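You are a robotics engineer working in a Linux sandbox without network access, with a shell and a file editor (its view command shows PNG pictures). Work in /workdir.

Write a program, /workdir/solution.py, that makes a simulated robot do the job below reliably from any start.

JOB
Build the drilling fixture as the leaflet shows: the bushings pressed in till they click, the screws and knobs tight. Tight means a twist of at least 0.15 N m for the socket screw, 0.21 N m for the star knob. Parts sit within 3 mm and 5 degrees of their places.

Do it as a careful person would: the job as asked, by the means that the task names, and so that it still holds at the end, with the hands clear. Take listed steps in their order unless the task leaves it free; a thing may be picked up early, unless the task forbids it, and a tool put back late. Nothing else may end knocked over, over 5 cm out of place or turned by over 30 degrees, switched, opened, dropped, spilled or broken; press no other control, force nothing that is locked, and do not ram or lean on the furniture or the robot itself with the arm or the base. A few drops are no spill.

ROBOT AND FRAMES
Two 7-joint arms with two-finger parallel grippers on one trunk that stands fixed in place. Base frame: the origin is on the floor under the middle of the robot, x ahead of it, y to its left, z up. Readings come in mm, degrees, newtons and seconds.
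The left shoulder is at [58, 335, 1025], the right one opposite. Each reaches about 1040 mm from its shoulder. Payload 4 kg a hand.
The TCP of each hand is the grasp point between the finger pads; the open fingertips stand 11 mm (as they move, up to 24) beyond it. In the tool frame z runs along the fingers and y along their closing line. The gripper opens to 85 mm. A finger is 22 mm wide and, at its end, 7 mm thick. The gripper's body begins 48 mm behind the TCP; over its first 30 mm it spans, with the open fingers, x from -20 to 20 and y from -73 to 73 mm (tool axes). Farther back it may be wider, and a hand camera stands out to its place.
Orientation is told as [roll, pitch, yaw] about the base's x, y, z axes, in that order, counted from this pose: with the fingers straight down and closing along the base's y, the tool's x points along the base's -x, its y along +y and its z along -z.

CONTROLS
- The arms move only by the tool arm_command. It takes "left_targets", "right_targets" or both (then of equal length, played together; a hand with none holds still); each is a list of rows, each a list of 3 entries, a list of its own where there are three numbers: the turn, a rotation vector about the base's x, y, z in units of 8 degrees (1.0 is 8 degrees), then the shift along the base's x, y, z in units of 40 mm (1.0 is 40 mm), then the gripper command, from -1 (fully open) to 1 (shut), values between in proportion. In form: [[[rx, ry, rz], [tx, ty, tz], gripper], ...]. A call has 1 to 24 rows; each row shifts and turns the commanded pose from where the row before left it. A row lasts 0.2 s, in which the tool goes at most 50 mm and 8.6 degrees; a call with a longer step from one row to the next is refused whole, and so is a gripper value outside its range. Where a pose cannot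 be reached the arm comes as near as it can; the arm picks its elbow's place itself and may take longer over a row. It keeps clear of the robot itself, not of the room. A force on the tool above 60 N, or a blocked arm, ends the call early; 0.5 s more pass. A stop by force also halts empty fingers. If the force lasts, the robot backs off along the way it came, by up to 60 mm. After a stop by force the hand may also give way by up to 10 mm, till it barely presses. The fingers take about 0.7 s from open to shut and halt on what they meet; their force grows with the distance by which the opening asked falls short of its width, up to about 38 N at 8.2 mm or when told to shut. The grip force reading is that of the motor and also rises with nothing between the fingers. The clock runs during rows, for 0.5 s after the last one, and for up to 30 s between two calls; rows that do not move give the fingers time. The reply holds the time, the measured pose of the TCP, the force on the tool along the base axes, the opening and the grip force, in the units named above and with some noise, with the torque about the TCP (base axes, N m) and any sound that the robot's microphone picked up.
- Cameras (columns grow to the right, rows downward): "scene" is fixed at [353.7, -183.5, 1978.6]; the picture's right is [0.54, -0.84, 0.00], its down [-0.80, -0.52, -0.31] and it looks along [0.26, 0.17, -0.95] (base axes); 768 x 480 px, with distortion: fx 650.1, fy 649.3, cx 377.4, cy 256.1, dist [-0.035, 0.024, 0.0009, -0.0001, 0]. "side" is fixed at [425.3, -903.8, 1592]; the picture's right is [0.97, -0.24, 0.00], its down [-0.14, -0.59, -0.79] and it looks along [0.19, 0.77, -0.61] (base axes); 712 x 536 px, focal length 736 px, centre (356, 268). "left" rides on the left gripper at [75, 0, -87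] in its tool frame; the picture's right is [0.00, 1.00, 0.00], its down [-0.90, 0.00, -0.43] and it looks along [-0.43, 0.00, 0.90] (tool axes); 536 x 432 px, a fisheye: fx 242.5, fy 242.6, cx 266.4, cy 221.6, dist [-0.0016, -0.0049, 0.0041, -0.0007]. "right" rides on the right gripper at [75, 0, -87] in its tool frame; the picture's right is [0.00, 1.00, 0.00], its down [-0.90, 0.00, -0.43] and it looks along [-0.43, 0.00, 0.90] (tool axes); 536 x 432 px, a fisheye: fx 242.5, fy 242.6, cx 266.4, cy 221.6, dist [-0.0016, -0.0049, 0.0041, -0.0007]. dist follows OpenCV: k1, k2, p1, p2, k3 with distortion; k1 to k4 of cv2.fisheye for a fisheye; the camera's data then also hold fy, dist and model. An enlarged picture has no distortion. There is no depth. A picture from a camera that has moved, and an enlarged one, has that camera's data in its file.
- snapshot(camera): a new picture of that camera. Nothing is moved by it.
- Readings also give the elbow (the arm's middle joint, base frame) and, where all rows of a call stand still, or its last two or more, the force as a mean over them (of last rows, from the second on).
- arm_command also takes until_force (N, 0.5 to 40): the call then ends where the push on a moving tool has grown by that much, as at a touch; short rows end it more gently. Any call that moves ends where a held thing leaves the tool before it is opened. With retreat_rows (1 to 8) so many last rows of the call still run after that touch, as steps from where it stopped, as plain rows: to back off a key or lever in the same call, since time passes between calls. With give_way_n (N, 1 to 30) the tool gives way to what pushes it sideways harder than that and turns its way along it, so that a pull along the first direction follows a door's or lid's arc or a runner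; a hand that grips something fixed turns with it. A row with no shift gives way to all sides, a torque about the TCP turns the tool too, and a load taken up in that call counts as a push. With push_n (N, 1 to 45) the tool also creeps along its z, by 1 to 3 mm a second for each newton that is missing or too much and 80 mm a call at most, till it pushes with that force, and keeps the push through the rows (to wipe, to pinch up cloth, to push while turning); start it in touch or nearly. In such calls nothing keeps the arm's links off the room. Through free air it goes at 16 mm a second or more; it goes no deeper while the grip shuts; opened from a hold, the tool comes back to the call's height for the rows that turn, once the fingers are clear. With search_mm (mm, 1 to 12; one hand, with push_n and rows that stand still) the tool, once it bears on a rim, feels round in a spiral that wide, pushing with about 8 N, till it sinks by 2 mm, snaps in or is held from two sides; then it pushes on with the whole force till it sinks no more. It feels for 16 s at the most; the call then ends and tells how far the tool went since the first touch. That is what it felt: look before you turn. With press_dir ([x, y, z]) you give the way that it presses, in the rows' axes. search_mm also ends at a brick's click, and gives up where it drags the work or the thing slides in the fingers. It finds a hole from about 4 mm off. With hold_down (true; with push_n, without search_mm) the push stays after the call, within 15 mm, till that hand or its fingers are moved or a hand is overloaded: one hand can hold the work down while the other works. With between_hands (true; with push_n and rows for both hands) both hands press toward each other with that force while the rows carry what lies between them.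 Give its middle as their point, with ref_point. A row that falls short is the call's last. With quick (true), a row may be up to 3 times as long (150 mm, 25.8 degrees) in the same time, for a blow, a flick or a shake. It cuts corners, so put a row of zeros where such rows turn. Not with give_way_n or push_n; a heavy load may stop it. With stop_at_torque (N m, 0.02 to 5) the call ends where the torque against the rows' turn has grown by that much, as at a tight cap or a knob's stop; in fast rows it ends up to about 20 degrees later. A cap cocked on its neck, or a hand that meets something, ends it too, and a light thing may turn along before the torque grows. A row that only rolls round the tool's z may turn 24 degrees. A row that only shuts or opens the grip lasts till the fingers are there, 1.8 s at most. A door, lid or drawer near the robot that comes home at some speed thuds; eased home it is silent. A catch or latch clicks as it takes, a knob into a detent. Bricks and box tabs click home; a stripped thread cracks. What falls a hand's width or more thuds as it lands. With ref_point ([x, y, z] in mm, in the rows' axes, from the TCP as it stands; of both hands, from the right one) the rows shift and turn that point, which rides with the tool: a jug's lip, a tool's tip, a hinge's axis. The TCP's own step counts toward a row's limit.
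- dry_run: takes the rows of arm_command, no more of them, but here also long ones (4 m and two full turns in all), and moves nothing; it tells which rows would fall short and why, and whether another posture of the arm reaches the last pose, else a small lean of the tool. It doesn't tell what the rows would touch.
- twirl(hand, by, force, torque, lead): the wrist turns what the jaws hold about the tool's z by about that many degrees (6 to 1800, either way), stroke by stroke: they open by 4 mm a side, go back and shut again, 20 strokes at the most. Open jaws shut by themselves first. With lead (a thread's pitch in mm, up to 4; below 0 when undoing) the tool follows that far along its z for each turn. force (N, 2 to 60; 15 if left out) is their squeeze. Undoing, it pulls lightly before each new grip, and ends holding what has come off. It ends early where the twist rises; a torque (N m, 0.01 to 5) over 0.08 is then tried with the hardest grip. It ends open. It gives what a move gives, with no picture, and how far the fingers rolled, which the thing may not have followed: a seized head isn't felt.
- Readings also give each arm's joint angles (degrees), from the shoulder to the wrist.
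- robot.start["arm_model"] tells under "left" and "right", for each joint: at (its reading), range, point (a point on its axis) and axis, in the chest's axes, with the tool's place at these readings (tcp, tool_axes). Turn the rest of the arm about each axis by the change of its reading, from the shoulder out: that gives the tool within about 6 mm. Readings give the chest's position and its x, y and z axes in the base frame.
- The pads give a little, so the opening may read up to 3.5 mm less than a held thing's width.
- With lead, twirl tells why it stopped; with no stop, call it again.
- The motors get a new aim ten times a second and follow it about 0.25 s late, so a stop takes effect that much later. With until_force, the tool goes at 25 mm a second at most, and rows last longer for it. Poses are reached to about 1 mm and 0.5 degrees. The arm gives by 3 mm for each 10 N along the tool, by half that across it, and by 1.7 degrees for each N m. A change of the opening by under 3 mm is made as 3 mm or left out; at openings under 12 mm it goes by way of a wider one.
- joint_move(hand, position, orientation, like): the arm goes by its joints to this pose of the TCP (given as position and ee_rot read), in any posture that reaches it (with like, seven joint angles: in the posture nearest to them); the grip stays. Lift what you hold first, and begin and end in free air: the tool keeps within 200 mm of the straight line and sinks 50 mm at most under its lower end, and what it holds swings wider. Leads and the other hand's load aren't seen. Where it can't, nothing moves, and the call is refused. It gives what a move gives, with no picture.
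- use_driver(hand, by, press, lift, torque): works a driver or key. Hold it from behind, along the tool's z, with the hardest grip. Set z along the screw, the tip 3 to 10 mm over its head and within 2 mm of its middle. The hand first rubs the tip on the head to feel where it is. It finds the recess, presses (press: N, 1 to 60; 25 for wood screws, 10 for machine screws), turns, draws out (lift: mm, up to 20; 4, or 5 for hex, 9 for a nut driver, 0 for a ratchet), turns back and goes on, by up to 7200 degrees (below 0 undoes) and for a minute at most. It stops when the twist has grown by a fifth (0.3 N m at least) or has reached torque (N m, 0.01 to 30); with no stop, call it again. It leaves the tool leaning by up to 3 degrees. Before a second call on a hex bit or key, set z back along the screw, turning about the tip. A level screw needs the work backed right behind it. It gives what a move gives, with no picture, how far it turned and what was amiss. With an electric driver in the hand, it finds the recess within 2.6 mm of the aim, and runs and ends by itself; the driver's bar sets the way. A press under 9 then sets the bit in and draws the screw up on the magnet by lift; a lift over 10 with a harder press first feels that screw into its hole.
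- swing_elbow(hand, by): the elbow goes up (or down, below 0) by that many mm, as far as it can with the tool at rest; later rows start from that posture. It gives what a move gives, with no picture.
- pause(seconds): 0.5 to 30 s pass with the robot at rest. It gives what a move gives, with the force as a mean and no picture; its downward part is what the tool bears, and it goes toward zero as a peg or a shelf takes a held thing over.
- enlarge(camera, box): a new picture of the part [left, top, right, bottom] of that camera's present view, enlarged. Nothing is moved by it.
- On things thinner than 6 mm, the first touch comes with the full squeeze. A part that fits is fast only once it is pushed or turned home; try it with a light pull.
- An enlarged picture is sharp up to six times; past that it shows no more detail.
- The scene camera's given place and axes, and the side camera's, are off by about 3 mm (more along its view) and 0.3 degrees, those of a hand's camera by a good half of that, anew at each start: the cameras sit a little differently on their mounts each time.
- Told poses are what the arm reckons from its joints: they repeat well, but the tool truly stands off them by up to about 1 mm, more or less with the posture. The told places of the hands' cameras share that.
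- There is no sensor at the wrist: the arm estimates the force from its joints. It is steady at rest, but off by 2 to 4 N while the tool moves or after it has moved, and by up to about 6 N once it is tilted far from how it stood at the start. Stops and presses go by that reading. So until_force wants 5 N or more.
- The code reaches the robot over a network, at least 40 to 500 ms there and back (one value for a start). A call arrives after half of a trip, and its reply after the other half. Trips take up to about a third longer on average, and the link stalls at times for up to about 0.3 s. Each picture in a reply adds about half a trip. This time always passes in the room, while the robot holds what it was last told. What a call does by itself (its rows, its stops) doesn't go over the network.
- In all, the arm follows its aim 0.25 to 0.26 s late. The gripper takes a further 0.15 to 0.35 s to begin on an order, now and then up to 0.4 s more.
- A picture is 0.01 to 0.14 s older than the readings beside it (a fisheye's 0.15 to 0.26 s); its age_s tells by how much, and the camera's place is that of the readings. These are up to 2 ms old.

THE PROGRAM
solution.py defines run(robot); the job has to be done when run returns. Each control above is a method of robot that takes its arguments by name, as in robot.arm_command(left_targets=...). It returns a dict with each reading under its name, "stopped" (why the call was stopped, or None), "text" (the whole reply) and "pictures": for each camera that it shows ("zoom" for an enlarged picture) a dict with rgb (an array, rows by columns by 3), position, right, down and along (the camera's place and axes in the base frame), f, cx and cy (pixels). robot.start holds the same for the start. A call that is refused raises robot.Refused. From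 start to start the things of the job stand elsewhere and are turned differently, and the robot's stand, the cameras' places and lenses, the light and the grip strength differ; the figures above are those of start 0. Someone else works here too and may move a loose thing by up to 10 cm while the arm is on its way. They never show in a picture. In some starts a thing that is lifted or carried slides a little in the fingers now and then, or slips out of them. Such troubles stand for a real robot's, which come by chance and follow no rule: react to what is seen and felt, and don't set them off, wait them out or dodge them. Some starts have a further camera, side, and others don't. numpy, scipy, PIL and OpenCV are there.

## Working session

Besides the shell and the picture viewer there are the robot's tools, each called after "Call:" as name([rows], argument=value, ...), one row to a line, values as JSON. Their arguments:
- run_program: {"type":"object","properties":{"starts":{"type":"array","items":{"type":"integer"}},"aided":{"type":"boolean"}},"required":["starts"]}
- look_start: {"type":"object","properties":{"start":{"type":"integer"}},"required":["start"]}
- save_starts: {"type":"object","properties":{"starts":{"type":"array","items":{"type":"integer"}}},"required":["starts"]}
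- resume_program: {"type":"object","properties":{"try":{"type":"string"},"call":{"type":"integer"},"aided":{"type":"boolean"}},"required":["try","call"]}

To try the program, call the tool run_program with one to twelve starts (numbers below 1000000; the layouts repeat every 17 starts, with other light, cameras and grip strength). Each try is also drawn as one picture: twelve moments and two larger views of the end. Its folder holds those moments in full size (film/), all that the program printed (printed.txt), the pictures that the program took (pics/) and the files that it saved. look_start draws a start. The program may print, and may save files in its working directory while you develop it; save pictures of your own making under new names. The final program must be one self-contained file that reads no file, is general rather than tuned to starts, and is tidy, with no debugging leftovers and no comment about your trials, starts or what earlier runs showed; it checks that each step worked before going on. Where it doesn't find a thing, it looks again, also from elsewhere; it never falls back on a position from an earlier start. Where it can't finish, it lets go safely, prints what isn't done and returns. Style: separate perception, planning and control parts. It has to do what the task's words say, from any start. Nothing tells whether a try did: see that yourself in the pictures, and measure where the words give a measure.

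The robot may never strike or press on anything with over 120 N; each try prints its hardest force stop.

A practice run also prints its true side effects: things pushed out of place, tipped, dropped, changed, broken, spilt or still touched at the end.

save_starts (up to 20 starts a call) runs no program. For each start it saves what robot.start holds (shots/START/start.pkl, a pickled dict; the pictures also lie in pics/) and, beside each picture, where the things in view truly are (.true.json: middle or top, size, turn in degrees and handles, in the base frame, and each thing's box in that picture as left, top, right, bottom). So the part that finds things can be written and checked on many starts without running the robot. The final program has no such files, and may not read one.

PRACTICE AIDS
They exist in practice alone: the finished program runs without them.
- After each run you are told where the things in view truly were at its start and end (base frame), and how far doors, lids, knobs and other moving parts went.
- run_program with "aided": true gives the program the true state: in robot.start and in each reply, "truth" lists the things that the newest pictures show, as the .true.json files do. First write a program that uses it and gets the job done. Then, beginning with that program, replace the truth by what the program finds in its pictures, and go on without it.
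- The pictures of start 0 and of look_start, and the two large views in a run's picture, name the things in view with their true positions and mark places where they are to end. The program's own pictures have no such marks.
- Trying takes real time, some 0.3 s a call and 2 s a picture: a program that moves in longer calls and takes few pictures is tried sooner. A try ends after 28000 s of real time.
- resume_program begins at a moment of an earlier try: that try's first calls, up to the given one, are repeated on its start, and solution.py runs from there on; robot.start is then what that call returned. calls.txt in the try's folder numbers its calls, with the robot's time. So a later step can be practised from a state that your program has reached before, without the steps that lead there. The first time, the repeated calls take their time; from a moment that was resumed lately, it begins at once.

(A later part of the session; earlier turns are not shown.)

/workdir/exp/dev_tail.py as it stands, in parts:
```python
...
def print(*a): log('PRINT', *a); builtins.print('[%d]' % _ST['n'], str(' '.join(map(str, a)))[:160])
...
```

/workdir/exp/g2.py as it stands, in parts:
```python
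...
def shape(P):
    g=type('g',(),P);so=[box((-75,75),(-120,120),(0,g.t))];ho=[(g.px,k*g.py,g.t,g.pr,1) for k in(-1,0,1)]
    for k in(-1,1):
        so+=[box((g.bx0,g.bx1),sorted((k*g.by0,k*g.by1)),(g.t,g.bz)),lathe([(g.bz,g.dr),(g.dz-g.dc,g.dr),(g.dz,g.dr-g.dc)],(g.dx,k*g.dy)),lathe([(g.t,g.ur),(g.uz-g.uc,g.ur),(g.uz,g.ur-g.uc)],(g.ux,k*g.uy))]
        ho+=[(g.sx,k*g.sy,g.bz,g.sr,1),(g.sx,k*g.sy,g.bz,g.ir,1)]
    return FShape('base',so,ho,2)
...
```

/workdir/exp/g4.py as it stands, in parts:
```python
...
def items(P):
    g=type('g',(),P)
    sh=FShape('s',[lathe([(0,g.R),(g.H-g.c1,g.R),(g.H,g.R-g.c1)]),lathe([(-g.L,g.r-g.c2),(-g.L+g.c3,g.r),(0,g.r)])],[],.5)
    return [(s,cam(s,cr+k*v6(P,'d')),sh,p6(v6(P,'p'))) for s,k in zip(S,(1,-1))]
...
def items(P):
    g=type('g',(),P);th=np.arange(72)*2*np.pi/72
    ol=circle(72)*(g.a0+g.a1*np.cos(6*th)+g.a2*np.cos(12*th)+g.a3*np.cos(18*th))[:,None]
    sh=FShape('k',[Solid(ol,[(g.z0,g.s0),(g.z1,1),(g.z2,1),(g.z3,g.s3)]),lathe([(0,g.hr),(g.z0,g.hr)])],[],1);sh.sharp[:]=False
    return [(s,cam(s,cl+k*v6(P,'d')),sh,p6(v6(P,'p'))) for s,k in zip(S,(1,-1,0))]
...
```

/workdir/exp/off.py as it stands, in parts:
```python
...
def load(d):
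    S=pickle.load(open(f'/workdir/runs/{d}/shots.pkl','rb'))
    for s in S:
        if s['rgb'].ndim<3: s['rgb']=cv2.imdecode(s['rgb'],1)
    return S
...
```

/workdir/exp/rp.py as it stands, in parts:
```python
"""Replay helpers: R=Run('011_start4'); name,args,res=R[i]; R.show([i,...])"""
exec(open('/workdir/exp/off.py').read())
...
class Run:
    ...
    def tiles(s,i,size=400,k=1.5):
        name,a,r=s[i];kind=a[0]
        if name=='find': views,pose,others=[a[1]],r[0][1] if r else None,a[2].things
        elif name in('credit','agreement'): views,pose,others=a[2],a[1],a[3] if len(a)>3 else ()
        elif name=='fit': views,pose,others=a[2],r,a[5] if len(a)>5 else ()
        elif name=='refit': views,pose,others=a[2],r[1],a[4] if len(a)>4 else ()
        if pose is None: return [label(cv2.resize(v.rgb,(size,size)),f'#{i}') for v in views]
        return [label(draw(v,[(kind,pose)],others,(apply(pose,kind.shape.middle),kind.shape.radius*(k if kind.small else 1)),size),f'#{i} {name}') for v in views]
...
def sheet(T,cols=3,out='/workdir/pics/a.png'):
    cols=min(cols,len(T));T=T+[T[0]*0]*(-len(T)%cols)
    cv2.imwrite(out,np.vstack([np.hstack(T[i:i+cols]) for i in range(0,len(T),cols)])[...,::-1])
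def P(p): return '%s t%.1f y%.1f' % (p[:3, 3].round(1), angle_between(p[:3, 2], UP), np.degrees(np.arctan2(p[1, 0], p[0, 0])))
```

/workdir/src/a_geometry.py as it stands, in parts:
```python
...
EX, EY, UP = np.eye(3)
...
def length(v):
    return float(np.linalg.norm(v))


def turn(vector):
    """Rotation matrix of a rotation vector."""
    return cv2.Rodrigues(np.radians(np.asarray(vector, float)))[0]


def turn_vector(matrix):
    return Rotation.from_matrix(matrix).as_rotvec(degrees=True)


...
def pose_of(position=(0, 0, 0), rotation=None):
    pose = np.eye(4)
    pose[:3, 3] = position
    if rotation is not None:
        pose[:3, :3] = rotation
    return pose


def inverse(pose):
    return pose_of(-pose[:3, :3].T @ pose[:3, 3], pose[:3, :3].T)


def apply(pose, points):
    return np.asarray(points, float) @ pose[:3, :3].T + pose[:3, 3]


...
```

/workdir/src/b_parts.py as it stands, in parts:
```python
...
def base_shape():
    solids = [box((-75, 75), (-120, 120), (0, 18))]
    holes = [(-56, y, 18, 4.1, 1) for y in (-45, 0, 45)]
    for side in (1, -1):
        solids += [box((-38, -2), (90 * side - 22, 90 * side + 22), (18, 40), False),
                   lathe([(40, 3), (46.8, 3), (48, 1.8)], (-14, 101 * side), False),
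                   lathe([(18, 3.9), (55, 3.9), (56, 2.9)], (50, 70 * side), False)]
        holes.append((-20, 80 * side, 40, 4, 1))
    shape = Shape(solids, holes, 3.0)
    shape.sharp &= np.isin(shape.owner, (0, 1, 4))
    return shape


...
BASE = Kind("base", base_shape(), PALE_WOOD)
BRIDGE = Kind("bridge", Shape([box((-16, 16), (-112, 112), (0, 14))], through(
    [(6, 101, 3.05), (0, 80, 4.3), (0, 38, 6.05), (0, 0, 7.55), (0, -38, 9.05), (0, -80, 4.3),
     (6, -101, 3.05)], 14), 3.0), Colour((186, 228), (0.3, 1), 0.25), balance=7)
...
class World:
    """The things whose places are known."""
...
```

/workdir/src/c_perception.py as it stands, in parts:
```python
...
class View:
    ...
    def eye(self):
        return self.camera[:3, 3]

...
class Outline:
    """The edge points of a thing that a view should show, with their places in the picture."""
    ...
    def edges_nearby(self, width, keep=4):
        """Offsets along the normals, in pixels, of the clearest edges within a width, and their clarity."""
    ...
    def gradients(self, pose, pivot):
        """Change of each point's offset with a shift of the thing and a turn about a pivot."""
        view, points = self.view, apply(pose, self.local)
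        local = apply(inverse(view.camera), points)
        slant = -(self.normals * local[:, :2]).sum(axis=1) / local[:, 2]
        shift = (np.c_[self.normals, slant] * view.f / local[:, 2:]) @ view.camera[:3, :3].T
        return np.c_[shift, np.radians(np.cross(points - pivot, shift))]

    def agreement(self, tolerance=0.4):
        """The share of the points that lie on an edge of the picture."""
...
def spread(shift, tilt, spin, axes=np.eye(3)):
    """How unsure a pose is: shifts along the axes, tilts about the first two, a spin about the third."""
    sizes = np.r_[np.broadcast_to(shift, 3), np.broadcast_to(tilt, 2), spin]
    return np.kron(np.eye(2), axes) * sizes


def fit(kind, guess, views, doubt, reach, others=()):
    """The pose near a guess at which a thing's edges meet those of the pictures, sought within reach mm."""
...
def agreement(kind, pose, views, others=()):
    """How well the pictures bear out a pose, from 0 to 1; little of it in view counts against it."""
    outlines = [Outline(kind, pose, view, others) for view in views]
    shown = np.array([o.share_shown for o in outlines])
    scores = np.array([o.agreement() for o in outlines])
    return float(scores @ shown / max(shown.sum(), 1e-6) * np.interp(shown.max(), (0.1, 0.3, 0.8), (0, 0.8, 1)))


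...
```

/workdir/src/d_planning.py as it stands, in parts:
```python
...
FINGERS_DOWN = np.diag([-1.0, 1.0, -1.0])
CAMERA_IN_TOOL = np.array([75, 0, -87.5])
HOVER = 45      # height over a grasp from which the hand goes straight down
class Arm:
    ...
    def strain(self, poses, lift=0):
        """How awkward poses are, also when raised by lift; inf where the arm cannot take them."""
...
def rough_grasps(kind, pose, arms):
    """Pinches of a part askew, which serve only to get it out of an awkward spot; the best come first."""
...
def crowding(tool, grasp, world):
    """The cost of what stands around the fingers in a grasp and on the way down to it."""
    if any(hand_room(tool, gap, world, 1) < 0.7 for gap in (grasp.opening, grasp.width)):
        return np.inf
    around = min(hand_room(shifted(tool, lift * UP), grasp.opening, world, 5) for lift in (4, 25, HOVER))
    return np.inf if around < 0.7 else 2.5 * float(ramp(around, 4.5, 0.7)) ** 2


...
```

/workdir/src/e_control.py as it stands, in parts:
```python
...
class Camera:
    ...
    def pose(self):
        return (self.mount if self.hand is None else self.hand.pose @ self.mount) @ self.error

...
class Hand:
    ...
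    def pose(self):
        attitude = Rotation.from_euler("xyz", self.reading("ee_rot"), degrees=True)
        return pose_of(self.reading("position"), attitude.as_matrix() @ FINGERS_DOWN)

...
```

View /workdir/pics/a.png

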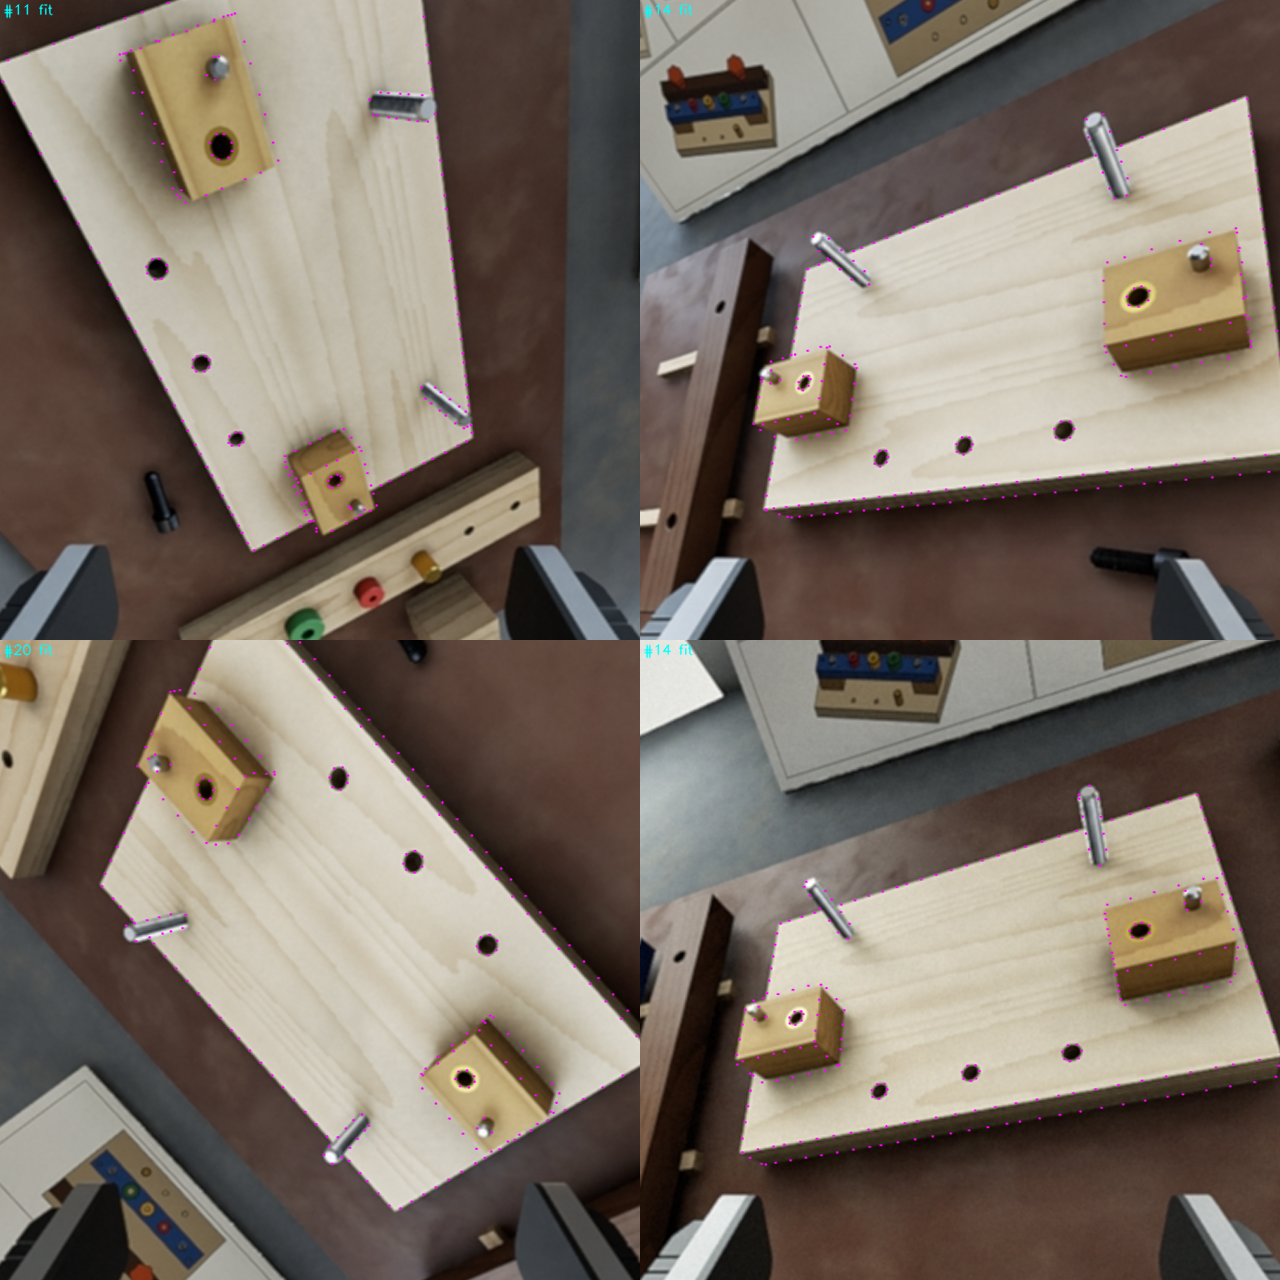

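```bash
cd /workdir; export OMP_NUM_THREADS=1; sed -i 's/box((-38, -2), (90/box((-36, -4), (90/' src/b_parts.py; cat > exp/t6.py <<'E'
exec(open('exp/rp.py').read())
# residual per face of the base model, and camera error per view
rows={}
for d,Y in (('011_start2',-100),('011_start4',-150),('011_start11',-150),('010_start9',-150)):
    R=Run(d);Bt=pose_of([725,Y,749])
    ids=[i for i,r in enumerate(R.rec[:37]) if r[0]=='fit' and r[2][4]==16]
    for i in ids:
        _,a,r=R[i];v=a[2][0]
        p=fit(BASE,r,[v],spread(8,2,2),4)
        E=inverse(v.camera)@Bt@inverse(p)@v.camera
        H=v.hands[0 if i in ids[:4] else 1].pose; ET=inverse(H)@Bt@inverse(p)@H
        print(d,i,P(p),'%.2f'%agreement(BASE,p,[v]),'cam err in tool',apply(ET,CAMERA_IN_TOOL)-CAMERA_IN_TOOL,turn_vector(ET[:3,:3]),'world',(v.camera@E-v.camera)[:3,3],turn_vector((Bt@inverse(p))[:3,:3]))
        o=Outline(BASE,p,v,(),4000);off,cl=o.edges_nearby(2.5*v.scale);G=o.gradients(p,p[:3,3])[:,:3]
        for q,f,c,g in zip(o.local,off[:,0],cl[:,0],G):
            k=np.flatnonzero((BASE.shape.points==q).all(1))[0]
            if c>.5: rows.setdefault(BASE.shape.owner[k],[]).append((q,g/length(g),f/length(g),BASE.shape.faces[k]))
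for ow,L in sorted(rows.items()):
    q,g,f,F=map(np.array,zip(*L))
    if ow in(0,1,4):
        N=np.r_[np.eye(3),-np.eye(3)];A=((F@N.T).max(1)>.9)*(g@N.T)
    else: A=np.c_[g,np.ones(len(g))]
    x=least_squares(lambda x:np.r_[A@x-f,.05*x],np.zeros(A.shape[1]),loss='cauchy',f_scale=.2).x
    print(ow,len(L),x,np.median(abs(A@x-f)))
E
python3 exp/t6.py
```

```text
011_start2 11 [ 727.4 -102.3  750.9] t0.6 y-0.1 0.93 cam err in tool [ 1.92 -0.81  0.46] [ 0.58 -0.05 -0.22] world [ 0.09  1.88 -1.  ] [0.08 0.61 0.1 ]
011_start2 14 [ 725.6 -102.6  749.3] t0.1 y-0.4 0.94 cam err in tool [-0.55 -0.71  0.96] [ 0.34 -0.19 -0.15] world [ 0.23  1.17 -0.56] [ 0.13 -0.01  0.4 ]
011_start2 17 [ 724.6 -102.5  750. ] t0.3 y-0.3 0.92 cam err in tool [-1.28  0.32 -1.28] [ 0.44 -0.08 -0.15] world [-0.96  1.57  0.04] [ 0.32 -0.07  0.34]
011_start2 20 [729.  -99.9 749.9] t0.6 y-0.2 0.94 cam err in tool [ 1.29  0.65 -0.77] [-0.34  0.35 -0.36] world [-1.58 -0.2   0.34] [-0.08  0.57  0.18]
011_start2 25 [726.1 -99.8 748.1] t0.3 y0.1 0.95 cam err in tool [-0.27  0.17 -1.25] [0.16 0.17 0.17] world [ 0.12 -0.46  1.21] [ 0.08  0.26 -0.1 ]
011_start2 28 [723.2 -97.5 747.6] t0.3 y0.3 0.90 cam err in tool [-0.75  0.82 -2.79] [-0.29  0.27  0.06] world [-0.08 -2.58  1.52] [-0.02 -0.28 -0.29]
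011_start2 31 [ 724.9 -100.   749.5] t0.1 y0.1 0.84 cam err in tool [ 0.36 -0.31  0.47] [-0.01 -0.12  0.05] world [ 0.61  0.02 -0.26] [ 0.05  0.06 -0.1 ]
011_start2 34 [ 723.1 -100.3  748.3] t0.3 y-0.2 0.95 cam err in tool [ 0.9  -0.75 -0.01] [ 0.27 -0.19 -0.08] world [ 0.79 -0.8   0.32] [ 0.18 -0.24  0.16]
011_start4 11 [ 724.6 -151.7  751.2] t0.1 y0.1 0.92 cam err in tool [ 2.03 -0.54  1.69] [ 0.09 -0.01  0.06] world [ 0.88  1.61 -1.98] [ 0.05  0.07 -0.07]
011_start4 14 [ 724.6 -150.1  748.5] t0.2 y0.0 0.94 cam err in tool [ 1.54 -0.78  0.36] [-0.11 -0.19  0.04] world [1.24 0.37 1.2 ] [-0.03  0.22 -0.03]
011_start4 17 [ 724.1 -149.9  749.6] t0.1 y0.1 0.92 cam err in tool [ 0.26 -1.04  0.41] [-0.05 -0.04  0.16] world [ 1.02 -0.19 -0.5 ] [ 0.01 -0.09 -0.15]
011_start4 20 [ 725.3 -149.5  749.5] t0.2 y0.1 0.93 cam err in tool [ 0.   -0.76  0.4 ] [-0.16  0.11  0.1 ] world [ 0.54 -0.67 -0.02] [ 0.1   0.15 -0.13]
011_start4 25 [ 725.8 -152.3  749.4] t0.2 y-0.1 0.98 cam err in tool [ 1.38 -0.58  0.64] [-0.15  0.19 -0.05] world [-1.07  1.1  -0.54] [ 0.23 -0.06  0.07]
011_start4 28 [ 723.  -150.6  748.5] t0.3 y0.1 0.92 cam err in tool [ 0.88 -0.25 -0.03] [-0.19  0.22 -0.06] world [0.5  0.57 0.52] [ 0.   -0.27 -0.13]
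011_start4 31 [ 724.  -149.1  747.7] t0.2 y0.1 0.91 cam err in tool [1.02 0.43 0.14] [-0.14  0.09  0.07] world [ 0.76 -0.33  0.75] [-0.1  -0.13 -0.08]
011_start4 34 [ 725.9 -148.2  749.4] t0.2 y0.1 0.97 cam err in tool [1.58 0.28 0.37] [-0.16  0.03  0.09] world [-0.13 -1.63 -0.24] [-0.01  0.15 -0.11]
011_start11 11 [ 724.  -146.6  753.6] t0.1 y-0.0 0.87 cam err in tool [-2.13  0.4   5.42] [ 0.08  0.01 -0.04] world [ 1.33 -3.48 -4.49] [0.02 0.08 0.03]
011_start11 14 [ 724.3 -150.8  754. ] t0.0 y-0.0 0.92 cam err in tool [-2.55  0.44  4.41] [ 0.02 -0.02  0.01] world [ 0.81  0.68 -5.01] [0.03 0.02 0.01]
011_start11 17 [ 728.5 -147.   755.4] t0.2 y0.1 0.90 cam err in tool [-3.84  1.27  6.49] [ 0.03 -0.18  0.03] world [-3.25 -3.67 -5.88] [ 0.17  0.01 -0.07]
011_start11 20 [ 722.3 -151.3  754.1] t0.1 y0.0 0.87 cam err in tool [-2.88  1.12  5.05] [-0.11  0.07 -0.  ] world [ 3.24  1.1  -4.84] [ 0.04  0.12 -0.02]
011_start11 25 [ 726.4 -149.7  748.8] t0.2 y0.1 0.94 cam err in tool [-0.22 -1.14 -0.63] [0.   0.13 0.15] world [-0.98 -0.85  0.26] [ 0.14  0.1  -0.11]
011_start11 28 [ 725.  -150.   747.8] t0.1 y0.2 0.91 cam err in tool [-0.46 -0.5  -1.21] [-0.03  0.21  0.17] world [-0.75 -0.65  0.98] [ 0.13 -0.05 -0.24]
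011_start11 31 [ 723.3 -151.1  749. ] t0.3 y0.1 0.88 cam err in tool [ 0.56 -0.75 -0.01] [0.06 0.16 0.29] world [ 0.68  0.65 -0.06] [ 0.15 -0.3  -0.05]
011_start11 34 [ 723.1 -148.7  748.2] t0.1 y0.3 0.95 cam err in tool [ 0.59 -1.48 -0.38] [0.05 0.18 0.27] world [ 1.36 -0.47  0.8 ] [-0.1  -0.09 -0.3 ]
010_start9 11 [ 725.8 -147.6  755.2] t0.4 y0.1 0.86 cam err in tool [-0.95 -0.66  6.23] [ 0.37 -0.16  0.03] world [ 1.13 -2.28 -5.8 ] [ 0.01  0.38 -0.14]
010_start9 14 [ 723.3 -152.7  753.4] t0.4 y-0.0 0.85 cam err in tool [-0.5  -0.73  5.12] [ 0.17 -0.27  0.16] world [ 2.87  1.51 -4.05] [0.25 0.25 0.04]
010_start9 17 [ 723.8 -147.8  754.4] t0.3 y-0.1 0.90 cam err in tool [-2.07 -1.29  4.92] [0.25 0.02 0.17] world [-0.07 -2.56 -4.85] [ 0.11 -0.27  0.08]
010_start9 20 [ 720.7 -148.8  752.6] t0.1 y0.1 0.91 cam err in tool [-2.87 -1.39  4.88] [0.05 0.11 0.07] world [ 4.54 -0.63 -3.6 ] [-0.08  0.02 -0.12]
010_start9 25 [ 727.5 -149.7  748.9] t0.2 y-0.0 0.90 cam err in tool [ 0.41 -1.46 -0.61] [0.17 0.11 0.03] world [-1.55 -0.44  0.27] [0.02 0.2  0.02]
010_start9 28 [ 726.8 -150.7  748. ] t0.2 y-0.0 0.89 cam err in tool [-0.53 -1.2  -0.55] [ 0.16 -0.    0.03] world [-1.22  0.15  0.71] [0.12 0.1  0.05]
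010_start9 31 [ 724.7 -151.5  748.7] t0.0 y-0.1 0.93 cam err in tool [ 0.65 -0.94 -0.9 ] [ 0.05 -0.01 -0.06] world [0.34 1.35 0.42] [0.01 0.05 0.05]
010_start9 34 [ 724.2 -148.8  748.1] t0.1 y0.0 0.89 cam err in tool [ 0.64 -0.84 -0.68] [0.01 0.14 0.01] world [ 0.66 -0.52  0.94] [-0.13 -0.02 -0.05]
-1 3136 [ 0.13  0.04 -0.1   0.31] 0.14050183890137757
0 9691 [ 0.04  0.05  0.04  0.12  0.03 -0.55] 0.06734303846441299
1 2706 [-0.03 -0.03 -0.09 -0.03  0.12  0.23] 0.11342645281153918
2 277 [-0.   -0.09  0.01 -0.06] 0.15106076859531176
3 962 [-0.36 -0.21  0.3  -0.23] 0.2487296359768504
4 2770 [ 0.09  0.14 -0.09 -0.04  0.02  0.19] 0.12854973595828387
5 260 [ 0.05  0.13 -0.06 -0.1 ] 0.19714714631126373
6 969 [-0.69  0.01  0.47 -0.49] 0.3602446426102869
```

```bash
cd /workdir; for d in 011_start2 011_start4 011_start11 010_start9; do echo $d; grep -B1 enlarge runs/$d/calls.txt | sed -n 5,9p | tr '\n' ' '; echo; done; f=$(ls runs/011_start2/pics/*zoom.json | sed -n 3p); cat $f | head -c 700; echo; awk -F'[[ ]' '$2>=10 && $2<=24' runs/011_start2/log.txt | grep arm_c | cut -c1-100;  export OMP_NUM_THREADS=1; python3 - <<'E'
exec(open('exp/rp.py').read())
R=Run('011_start2')
for i in (11,14,17,20,140):
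    v=R[i][1][2][0]; M=inverse(v.hands[0].pose)@v.camera; print(i,M[:3,3],turn_vector(M[:3,:3]))
# same pose, later pictures
a=R[140][1]
for v in (a[2][0],R[144][1][2][1],R[145][1][2][1]):
    if v is not a[2][0]: v.camera=a[2][0].camera
    print(P(fit(BASE,a[1],[v],spread(3,.5,1),7,a[5])))
E
```

```text
011_start2
12 47.8 s arm_command 13 47.9 s enlarge -- 15 51.8 s arm_command 16 51.9 s enlarge 
011_start4
11 41.7 s arm_command 12 42.0 s enlarge -- 14 46.1 s arm_command 15 46.3 s enlarge 
011_start11
12 54.6 s arm_command 13 54.9 s enlarge -- 15 59.0 s arm_command 16 59.3 s enlarge 
010_start9
12 54.5 s arm_command 13 54.9 s enlarge -- 15 59.0 s arm_command 16 59.4 s enlarge 
{"position": [659.8, 13.7, 1003.1], "right": [0.8826, -0.265, 0.3883], "down": [-0.4474, -0.7275, 0.5202], "along": [0.1446, -0.6328, -0.7607], "f": 330.0, "cx": 269.6, "cy": 405.5, "age_s": 0.25}
[11 45s]    . arm_c l 24  [569.2, 107.0, 971.6] [17.5, -1.1, -124.6] F [-0.3, -0.8, 0.9] T [0.05, -0
[12 48s]    . arm_c l 9  [662.3, -77.9, 933.9] [23.1, -8.0, -110.1] F [-0.2, -1.8, 0.9] T [0.19, -0.
[15 52s]    . arm_c l 15  [588.1, -160.5, 862.0] [-40.1, 38.2, 156.3] F [1.0, 0.6, 0.5] T [-0.16, 0.
[18 58s]    . arm_c l 24  [691.9, 12.4, 858.8] [25.2, 37.3, 142.2] F [-0.9, -1.7, 1.9] T [0.25, -0.2
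[19 59s]    . arm_c l 5  [713.0, 49.5, 858.7] [37.9, 42.0, 138.1] F [-2.2, -3.1, 2.3] T [0.52, -0.62
[22 63s]    . arm_c l 14  [686.2, -31.1, 927.9] [-27.0, -2.6, 42.5] F [1.7, -0.3, 0.9] T [-0.14, 0.1
11 [ 74.7    0.42 -87.21] [-20.13 -20.16  88.36]
14 [ 75.7    0.08 -87.38] [-20.15 -19.94  88.35]
17 [ 75.78   0.03 -87.45] [-20.03 -19.81  88.39]
20 [ 75.51  -0.76 -88.06] [-19.73 -19.88  88.43]
140 [ 76.73  -0.03 -87.57] [-20.14 -19.99  88.33]
[728.  -98.7 748.8] t0.4 y-0.1
[726.7 -99.6 748.9] t0.1 y-0.1
[ 726.7 -100.   748.8] t0.1 y-0.1
```

```bash
cd /workdir; export OMP_NUM_THREADS=1; grep -E 'plan_transfer|refit bridge|leaflet' runs/011_start11/log.txt | head -5 | cut -c1-150; python3 - <<'E'
exec(open('exp/rp.py').read())
R=Run('011_start11')
ids=[i for i,r in enumerate(R.rec) if r[0]=='plan_transfer']
_,a,r=R[ids[1]];thing,seat,w,arms=a[:4]
w2=World(t for t in w.things if t.kind is not BRIDGE)
rg=rough_grasps(thing.kind,thing.pose,arms);print(len(rg))
for c,g in rg[:5]: print(c,g.width,g.opening,P(thing.pose@g.tool),crowding(thing.pose@g.tool,g,w2))
for roll in range(0,46,3):
    T=np.array([pose_of(thing.middle+20*UP,turn(yaw*UP)@turn(s*roll*EX)@turn(lean*EY)@FINGERS_DOWN) for yaw in(89,269) for s in(1,-1) for lean in range(-56,57,8)])
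    print(roll,[round(float(arm.strain(T,HOVER).min()),1) for arm in arms],end='; ')
sheet([cv2.resize(cv2.imread('runs/011_start11/pics/000_scene.png')[:,100:580,::-1],(500,500))]+R.tiles(ids[1]-1,500),3)
E
```

```text
[9 24s]   #9 find leaflet [0.78 0.58 0.38] [ 929.  -236.2  745.1] t0.1 y-3.8 (6.0s)
[44 113s]   #39 fit leaflet [ 926.8 -237.   740.2] t0.0 y-4.1 d[0.05 0.31 0.  ] a0.2 (0.0s)
[65 113s]   #131 plan_transfer NONE (4.0s)
[72 198s]   #141 refit bridge 0.85 [ 867.4 -136.   748.5] t0.1 y-0.8 d[-0.43 -0.14  0.7 ] a1.0 (0.1s)
[72 198s]   #142 plan_transfer NONE (4.2s)
0
0 [inf, inf]; 3 [inf, inf]; 6 [inf, inf]; 9 [inf, inf]; 12 [inf, inf]; 15 [inf, inf]; 18 [inf, inf]; 21 [inf, 1.0]; 24 [inf, 0.8]; 27 [inf, 0.7]; 30 [inf, 0.7]; 33 [inf, 0.8]; 36 [1.9, 0.9]; 39 [1.7, 1.0]; 42 [1.6, 1.1]; 45 [1.6, 1.2]; 
```

View /workdir/pics/a.png

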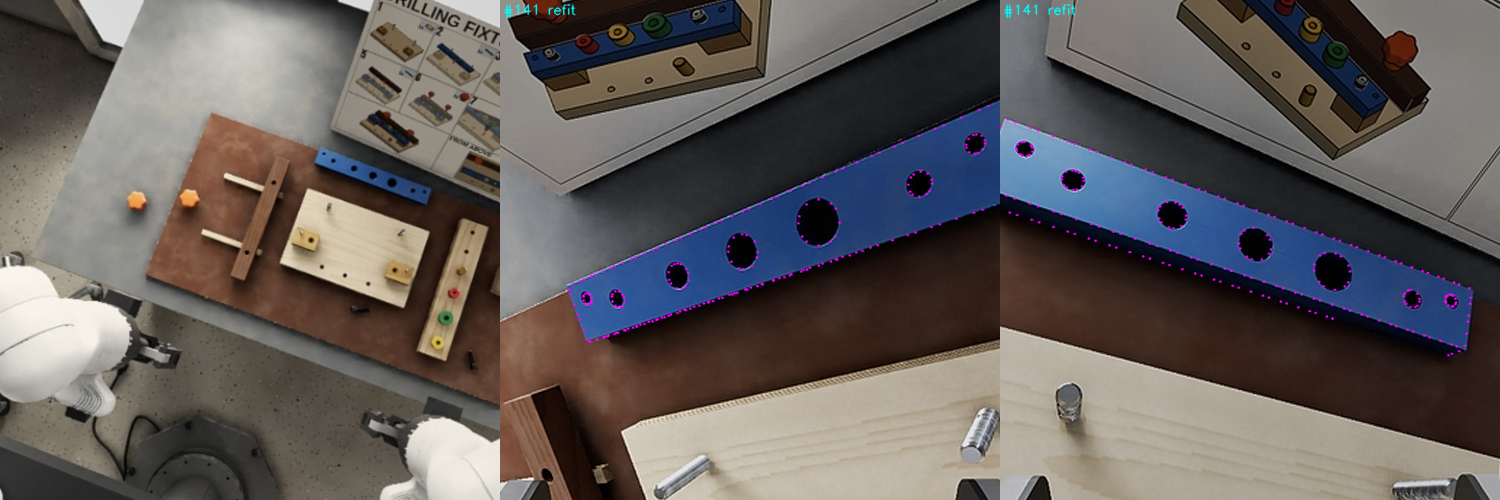

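```bash
cd /workdir; python3 - <<'E'
import json,glob,numpy as np
for s in range(17):
    T={}
    for f in glob.glob(f'shots/{s}/pics/*.true.json'):
        d=json.load(open(f)); d=d if isinstance(d,list) else d.get('things',d)
        for t in d: T[(t['name'],tuple(t['centre']))]=t
    Y=[t for t in T.values() if 'red' in t['name']][0]['centre'][1]+195
    out=[]
    for t in sorted(T.values(),key=lambda t:t['name']):
        if any(k in t['name'] for k in('bridge','fence','screw','knob')):
            c=t['centre']
            if c[0]==715 and t['yaw']==0: continue
            out.append('%s(%d,%d,%d|%d|r%d)'%(t['name'].split()[-1][:2],c[0],c[1]-Y,c[2],t['yaw'],np.hypot(c[0]-60,abs(c[1])-330)))
    print(s,int(Y),' '.join(out))
E
```

```text
0 -50 br(549,98,756|86|r564) fe(622,396,757|106|r562) sc(617,-63,754|-148|r597) sc(891,-3,745|-162|r875) kn(851,246,762|81|r802) kn(720,296,762|-137|r665)
1 -150 br(838,373,754|142|r785) fe(677,383,758|-73|r624) sc(695,-252,754|-178|r639) sc(540,-168,751|-171|r480) kn(560,162,762|98|r592) kn(614,22,762|102|r589)
2 -100 br(613,381,754|-140|r555) sc(618,-288,754|-165|r561) sc(619,-68,754|144|r582) kn(555,123,762|-76|r582) kn(793,346,762|-56|r737)
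3 -100 br(582,35,756|99|r585) fe(772,173,767|167|r756) sc(896,-244,745|-8|r836) sc(568,-207,754|-180|r508) kn(746,387,753|159|r687) kn(668,305,762|3|r620)
4 -150 sc(565,-279,754|-122|r514) sc(698,-270,754|-67|r644) kn(745,307,762|-27|r706) kn(814,449,753|-121|r754)
5 -50 br(822,388,747|6|r762) fe(696,169,767|169|r670) sc(618,-269,754|-143|r558) sc(537,-116,745|-21|r504) kn(850,109,762|17|r835) kn(602,413,753|-113|r543)
6 -50 br(774,348,757|85|r714) sc(818,-157,754|55|r767) sc(550,-12,754|120|r558) kn(855,342,762|125|r795) kn(711,416,753|-96|r651)
7 50 br(598,282,759|131|r538) fe(867,120,760|-92|r822) sc(665,-260,754|-104|r616) sc(621,-22,754|-150|r637) kn(822,318,762|-50|r762) kn(732,346,762|56|r675)
8 -150 br(555,236,756|-106|r551) fe(842,379,751|-7|r788) sc(658,-156,754|-137|r598) sc(596,-63,754|-84|r548) kn(709,174,762|2|r717) kn(689,451,753|-130|r629)
9 -150 br(655,351,756|-107|r608) sc(584,-78,754|158|r533) sc(856,79,754|-95|r837) kn(796,397,753|-166|r740) kn(558,148,762|-120|r596)
10 -150 br(612,342,756|58|r568) sc(570,40,754|-109|r555) sc(623,-271,754|168|r570) kn(834,408,753|155|r777) kn(906,127,755|104|r899)
11 -150 br(867,13,756|-91|r829) sc(604,-269,754|-34|r551) sc(620,-49,754|-137|r575) kn(705,320,762|10|r664) kn(669,414,753|71|r612)
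12 -150 br(767,405,753|123|r710) sc(860,11,754|-78|r822) sc(584,-165,754|146|r524) kn(610,-6,762|-28|r576) kn(548,209,762|15|r558)
13 -50 br(656,405,753|90|r596) fe(658,257,767|-3|r610) sc(581,-79,754|118|r558) sc(574,-262,754|-127|r514) kn(788,377,753|119|r728) kn(851,87,762|-34|r843)
14 50 br(717,414,752|152|r670) sc(718,-159,754|-87|r694) sc(851,-107,754|-178|r836) kn(507,20,756|-87|r517) kn(581,98,762|-117|r551)
15 -100 br(835,381,754|113|r776) sc(856,-215,754|50|r796) sc(655,-283,754|-63|r597) kn(598,342,762|-35|r545) kn(591,406,753|14|r531)
16 -100 fe(748,393,751|-174|r688) sc(855,-241,754|-126|r795) sc(622,-274,754|102|r563) kn(572,55,762|111|r585) kn(593,304,762|-1|r547)
```

```bash
cd /workdir; awk -F'[[ ]' '$2>=350 && $2<=450' runs/011_start2/log.txt | grep -E 'twirl|fit base|SEATED' | sed -E 's/F \[.*q \[[^]]*\]//; s/\{.by.[^}]*\}//' | cut -c1-190; grep -E 'until_force.: 22' runs/011_start*/log.txt | cut -c1-150
```

```text
[361 576s]   #361 fit base [630.9 -98.3 750.3] t0.1 y-0.1 d[ 0.02  1.04 -0.41] a0.1 (0.0s)
[362 576s]   SEATED left screw [-0.4  0.2  8.5] t1.2 y-159.9
[367 643s]    . twirl r 0  [610.5, -18.4, 837.3] [-0.2, -0.4, 39.5]   {'fingers rolled': '880.0', 'strokes': '6'}
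[368 707s]    . twirl r 0  [610.2, -18.4, 834.1] [-0.4, -0.8, 29.4]   {'fingers rolled': '730.0', 'strokes': '5'}
[369 779s]    . twirl r 0  [610.2, -18.3, 831.5] [-0.6, 0.7, 170.6]  STOP the twist at the wrist rose to the torque asked for {'fingers rolled': '552.0', 'strokes': '7'}
[384 802s]   #365 fit base [629.8 -96.7 751.4] t0.1 y0.2 d[-1.1   2.69  0.69] a0.4 (0.0s)
[385 802s]   SEATED left screw [ 1.2 -0.9  0.5] t2.6 y174.5
[389 806s]   #369 fit base [628.4 -97.2 750.5] t0.1 y0.0 d[-2.46  2.17 -0.21] a0.2 (0.0s)
[390 806s]   SEATED right screw None
[392 807s]   #372 fit base [629.4 -97.9 750.5] t0.1 y-0.1 d[-1.45  1.49 -0.25] a0.2 (0.0s)
[393 807s]   SEATED right screw [0.6 0.3 8.3] t0.6 y-155.8
[401 878s]    . twirl r 0  [609.7, -177.8, 836.5] [-0.3, -0.6, 4.2]   {'fingers rolled': '920.0', 'strokes': '6'}
[402 950s]    . twirl r 0  [609.3, -177.3, 833.6] [-0.6, -0.6, 4.1]   {'fingers rolled': '900.0', 'strokes': '6'}
[403 998s]    . twirl r 0  [609.6, -177.9, 832.3] [-0.6, 0.5, 59.8]  STOP the twist at the wrist rose to the torque asked for {'fingers rolled': '321.0', 'strokes': '5'}
[418 1022s]   #376 fit base [629.3 -97.7 749.9] t0.1 y0.1 d[-1.55  1.69 -0.83] a0.2 (0.0s)
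[419 1022s]   SEATED right screw [0.7 0.8 2.2] t1.8 y-143.6
[421 1023s]   #379 fit base [629.3 -97.5 750.4] t0.1 y-0.1 d[-1.58  1.88 -0.32] a0.1 (0.0s)
[422 1023s]   SEATED right screw [1.  0.3 1.6] t2.3 y-153.2
[431 1102s]    . twirl r 0  [609.4, -176.8, 832.6] [-0.1, -0.6, 121.0]   {'fingers rolled': '629.0', 'strokes': '7'}
[432 1150s]    . twirl r 0  [609.4, -176.4, 832.5] [0.1, -0.3, 59.8]  STOP the twist at the wrist rose to the torque asked for {'fingers rolled': '422.0', 'strokes': '5'}
[447 1175s]   #383 fit base [628.9 -97.1 750.2] t0.1 y-0.6 d[-1.96  2.3  -0.48] a0.5 (0.0s)
[448 1175s]   SEATED right screw None
runs/011_start2/log.txt:[343 555s]    . arm_c r 20 {'until_force': 22} [610.4, -99.2, 815.6] [0.2, 0.2, -90.3] F [4.0, 1.6, -2.0] T [-0.06, -0.06, -0.
runs/011_start2/log.txt:[466 1201s]    . arm_c r 20 {'until_force': 22} [705.6, -100.8, 816.8] [-0.2, 0.2, -90.2] F [-4.8, 0.3, -0.2] T [-0.07, -0.21,
runs/011_start4/log.txt:[337 544s]    . arm_c r 14 {'until_force': 22} [636.1, -150.3, 816.1] [-0.3, 0.1, -89.7] F [5.4, 0.9, 1.4] T [-0.39, 0.29, -0.
runs/011_start4/log.txt:[500 1339s]    . arm_c r 14 {'until_force': 22} [704.9, -150.9, 814.5] [-0.6, 0.2, -89.9] F [-2.5, -0.1, -2.0] T [-0.26, -0.25
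```

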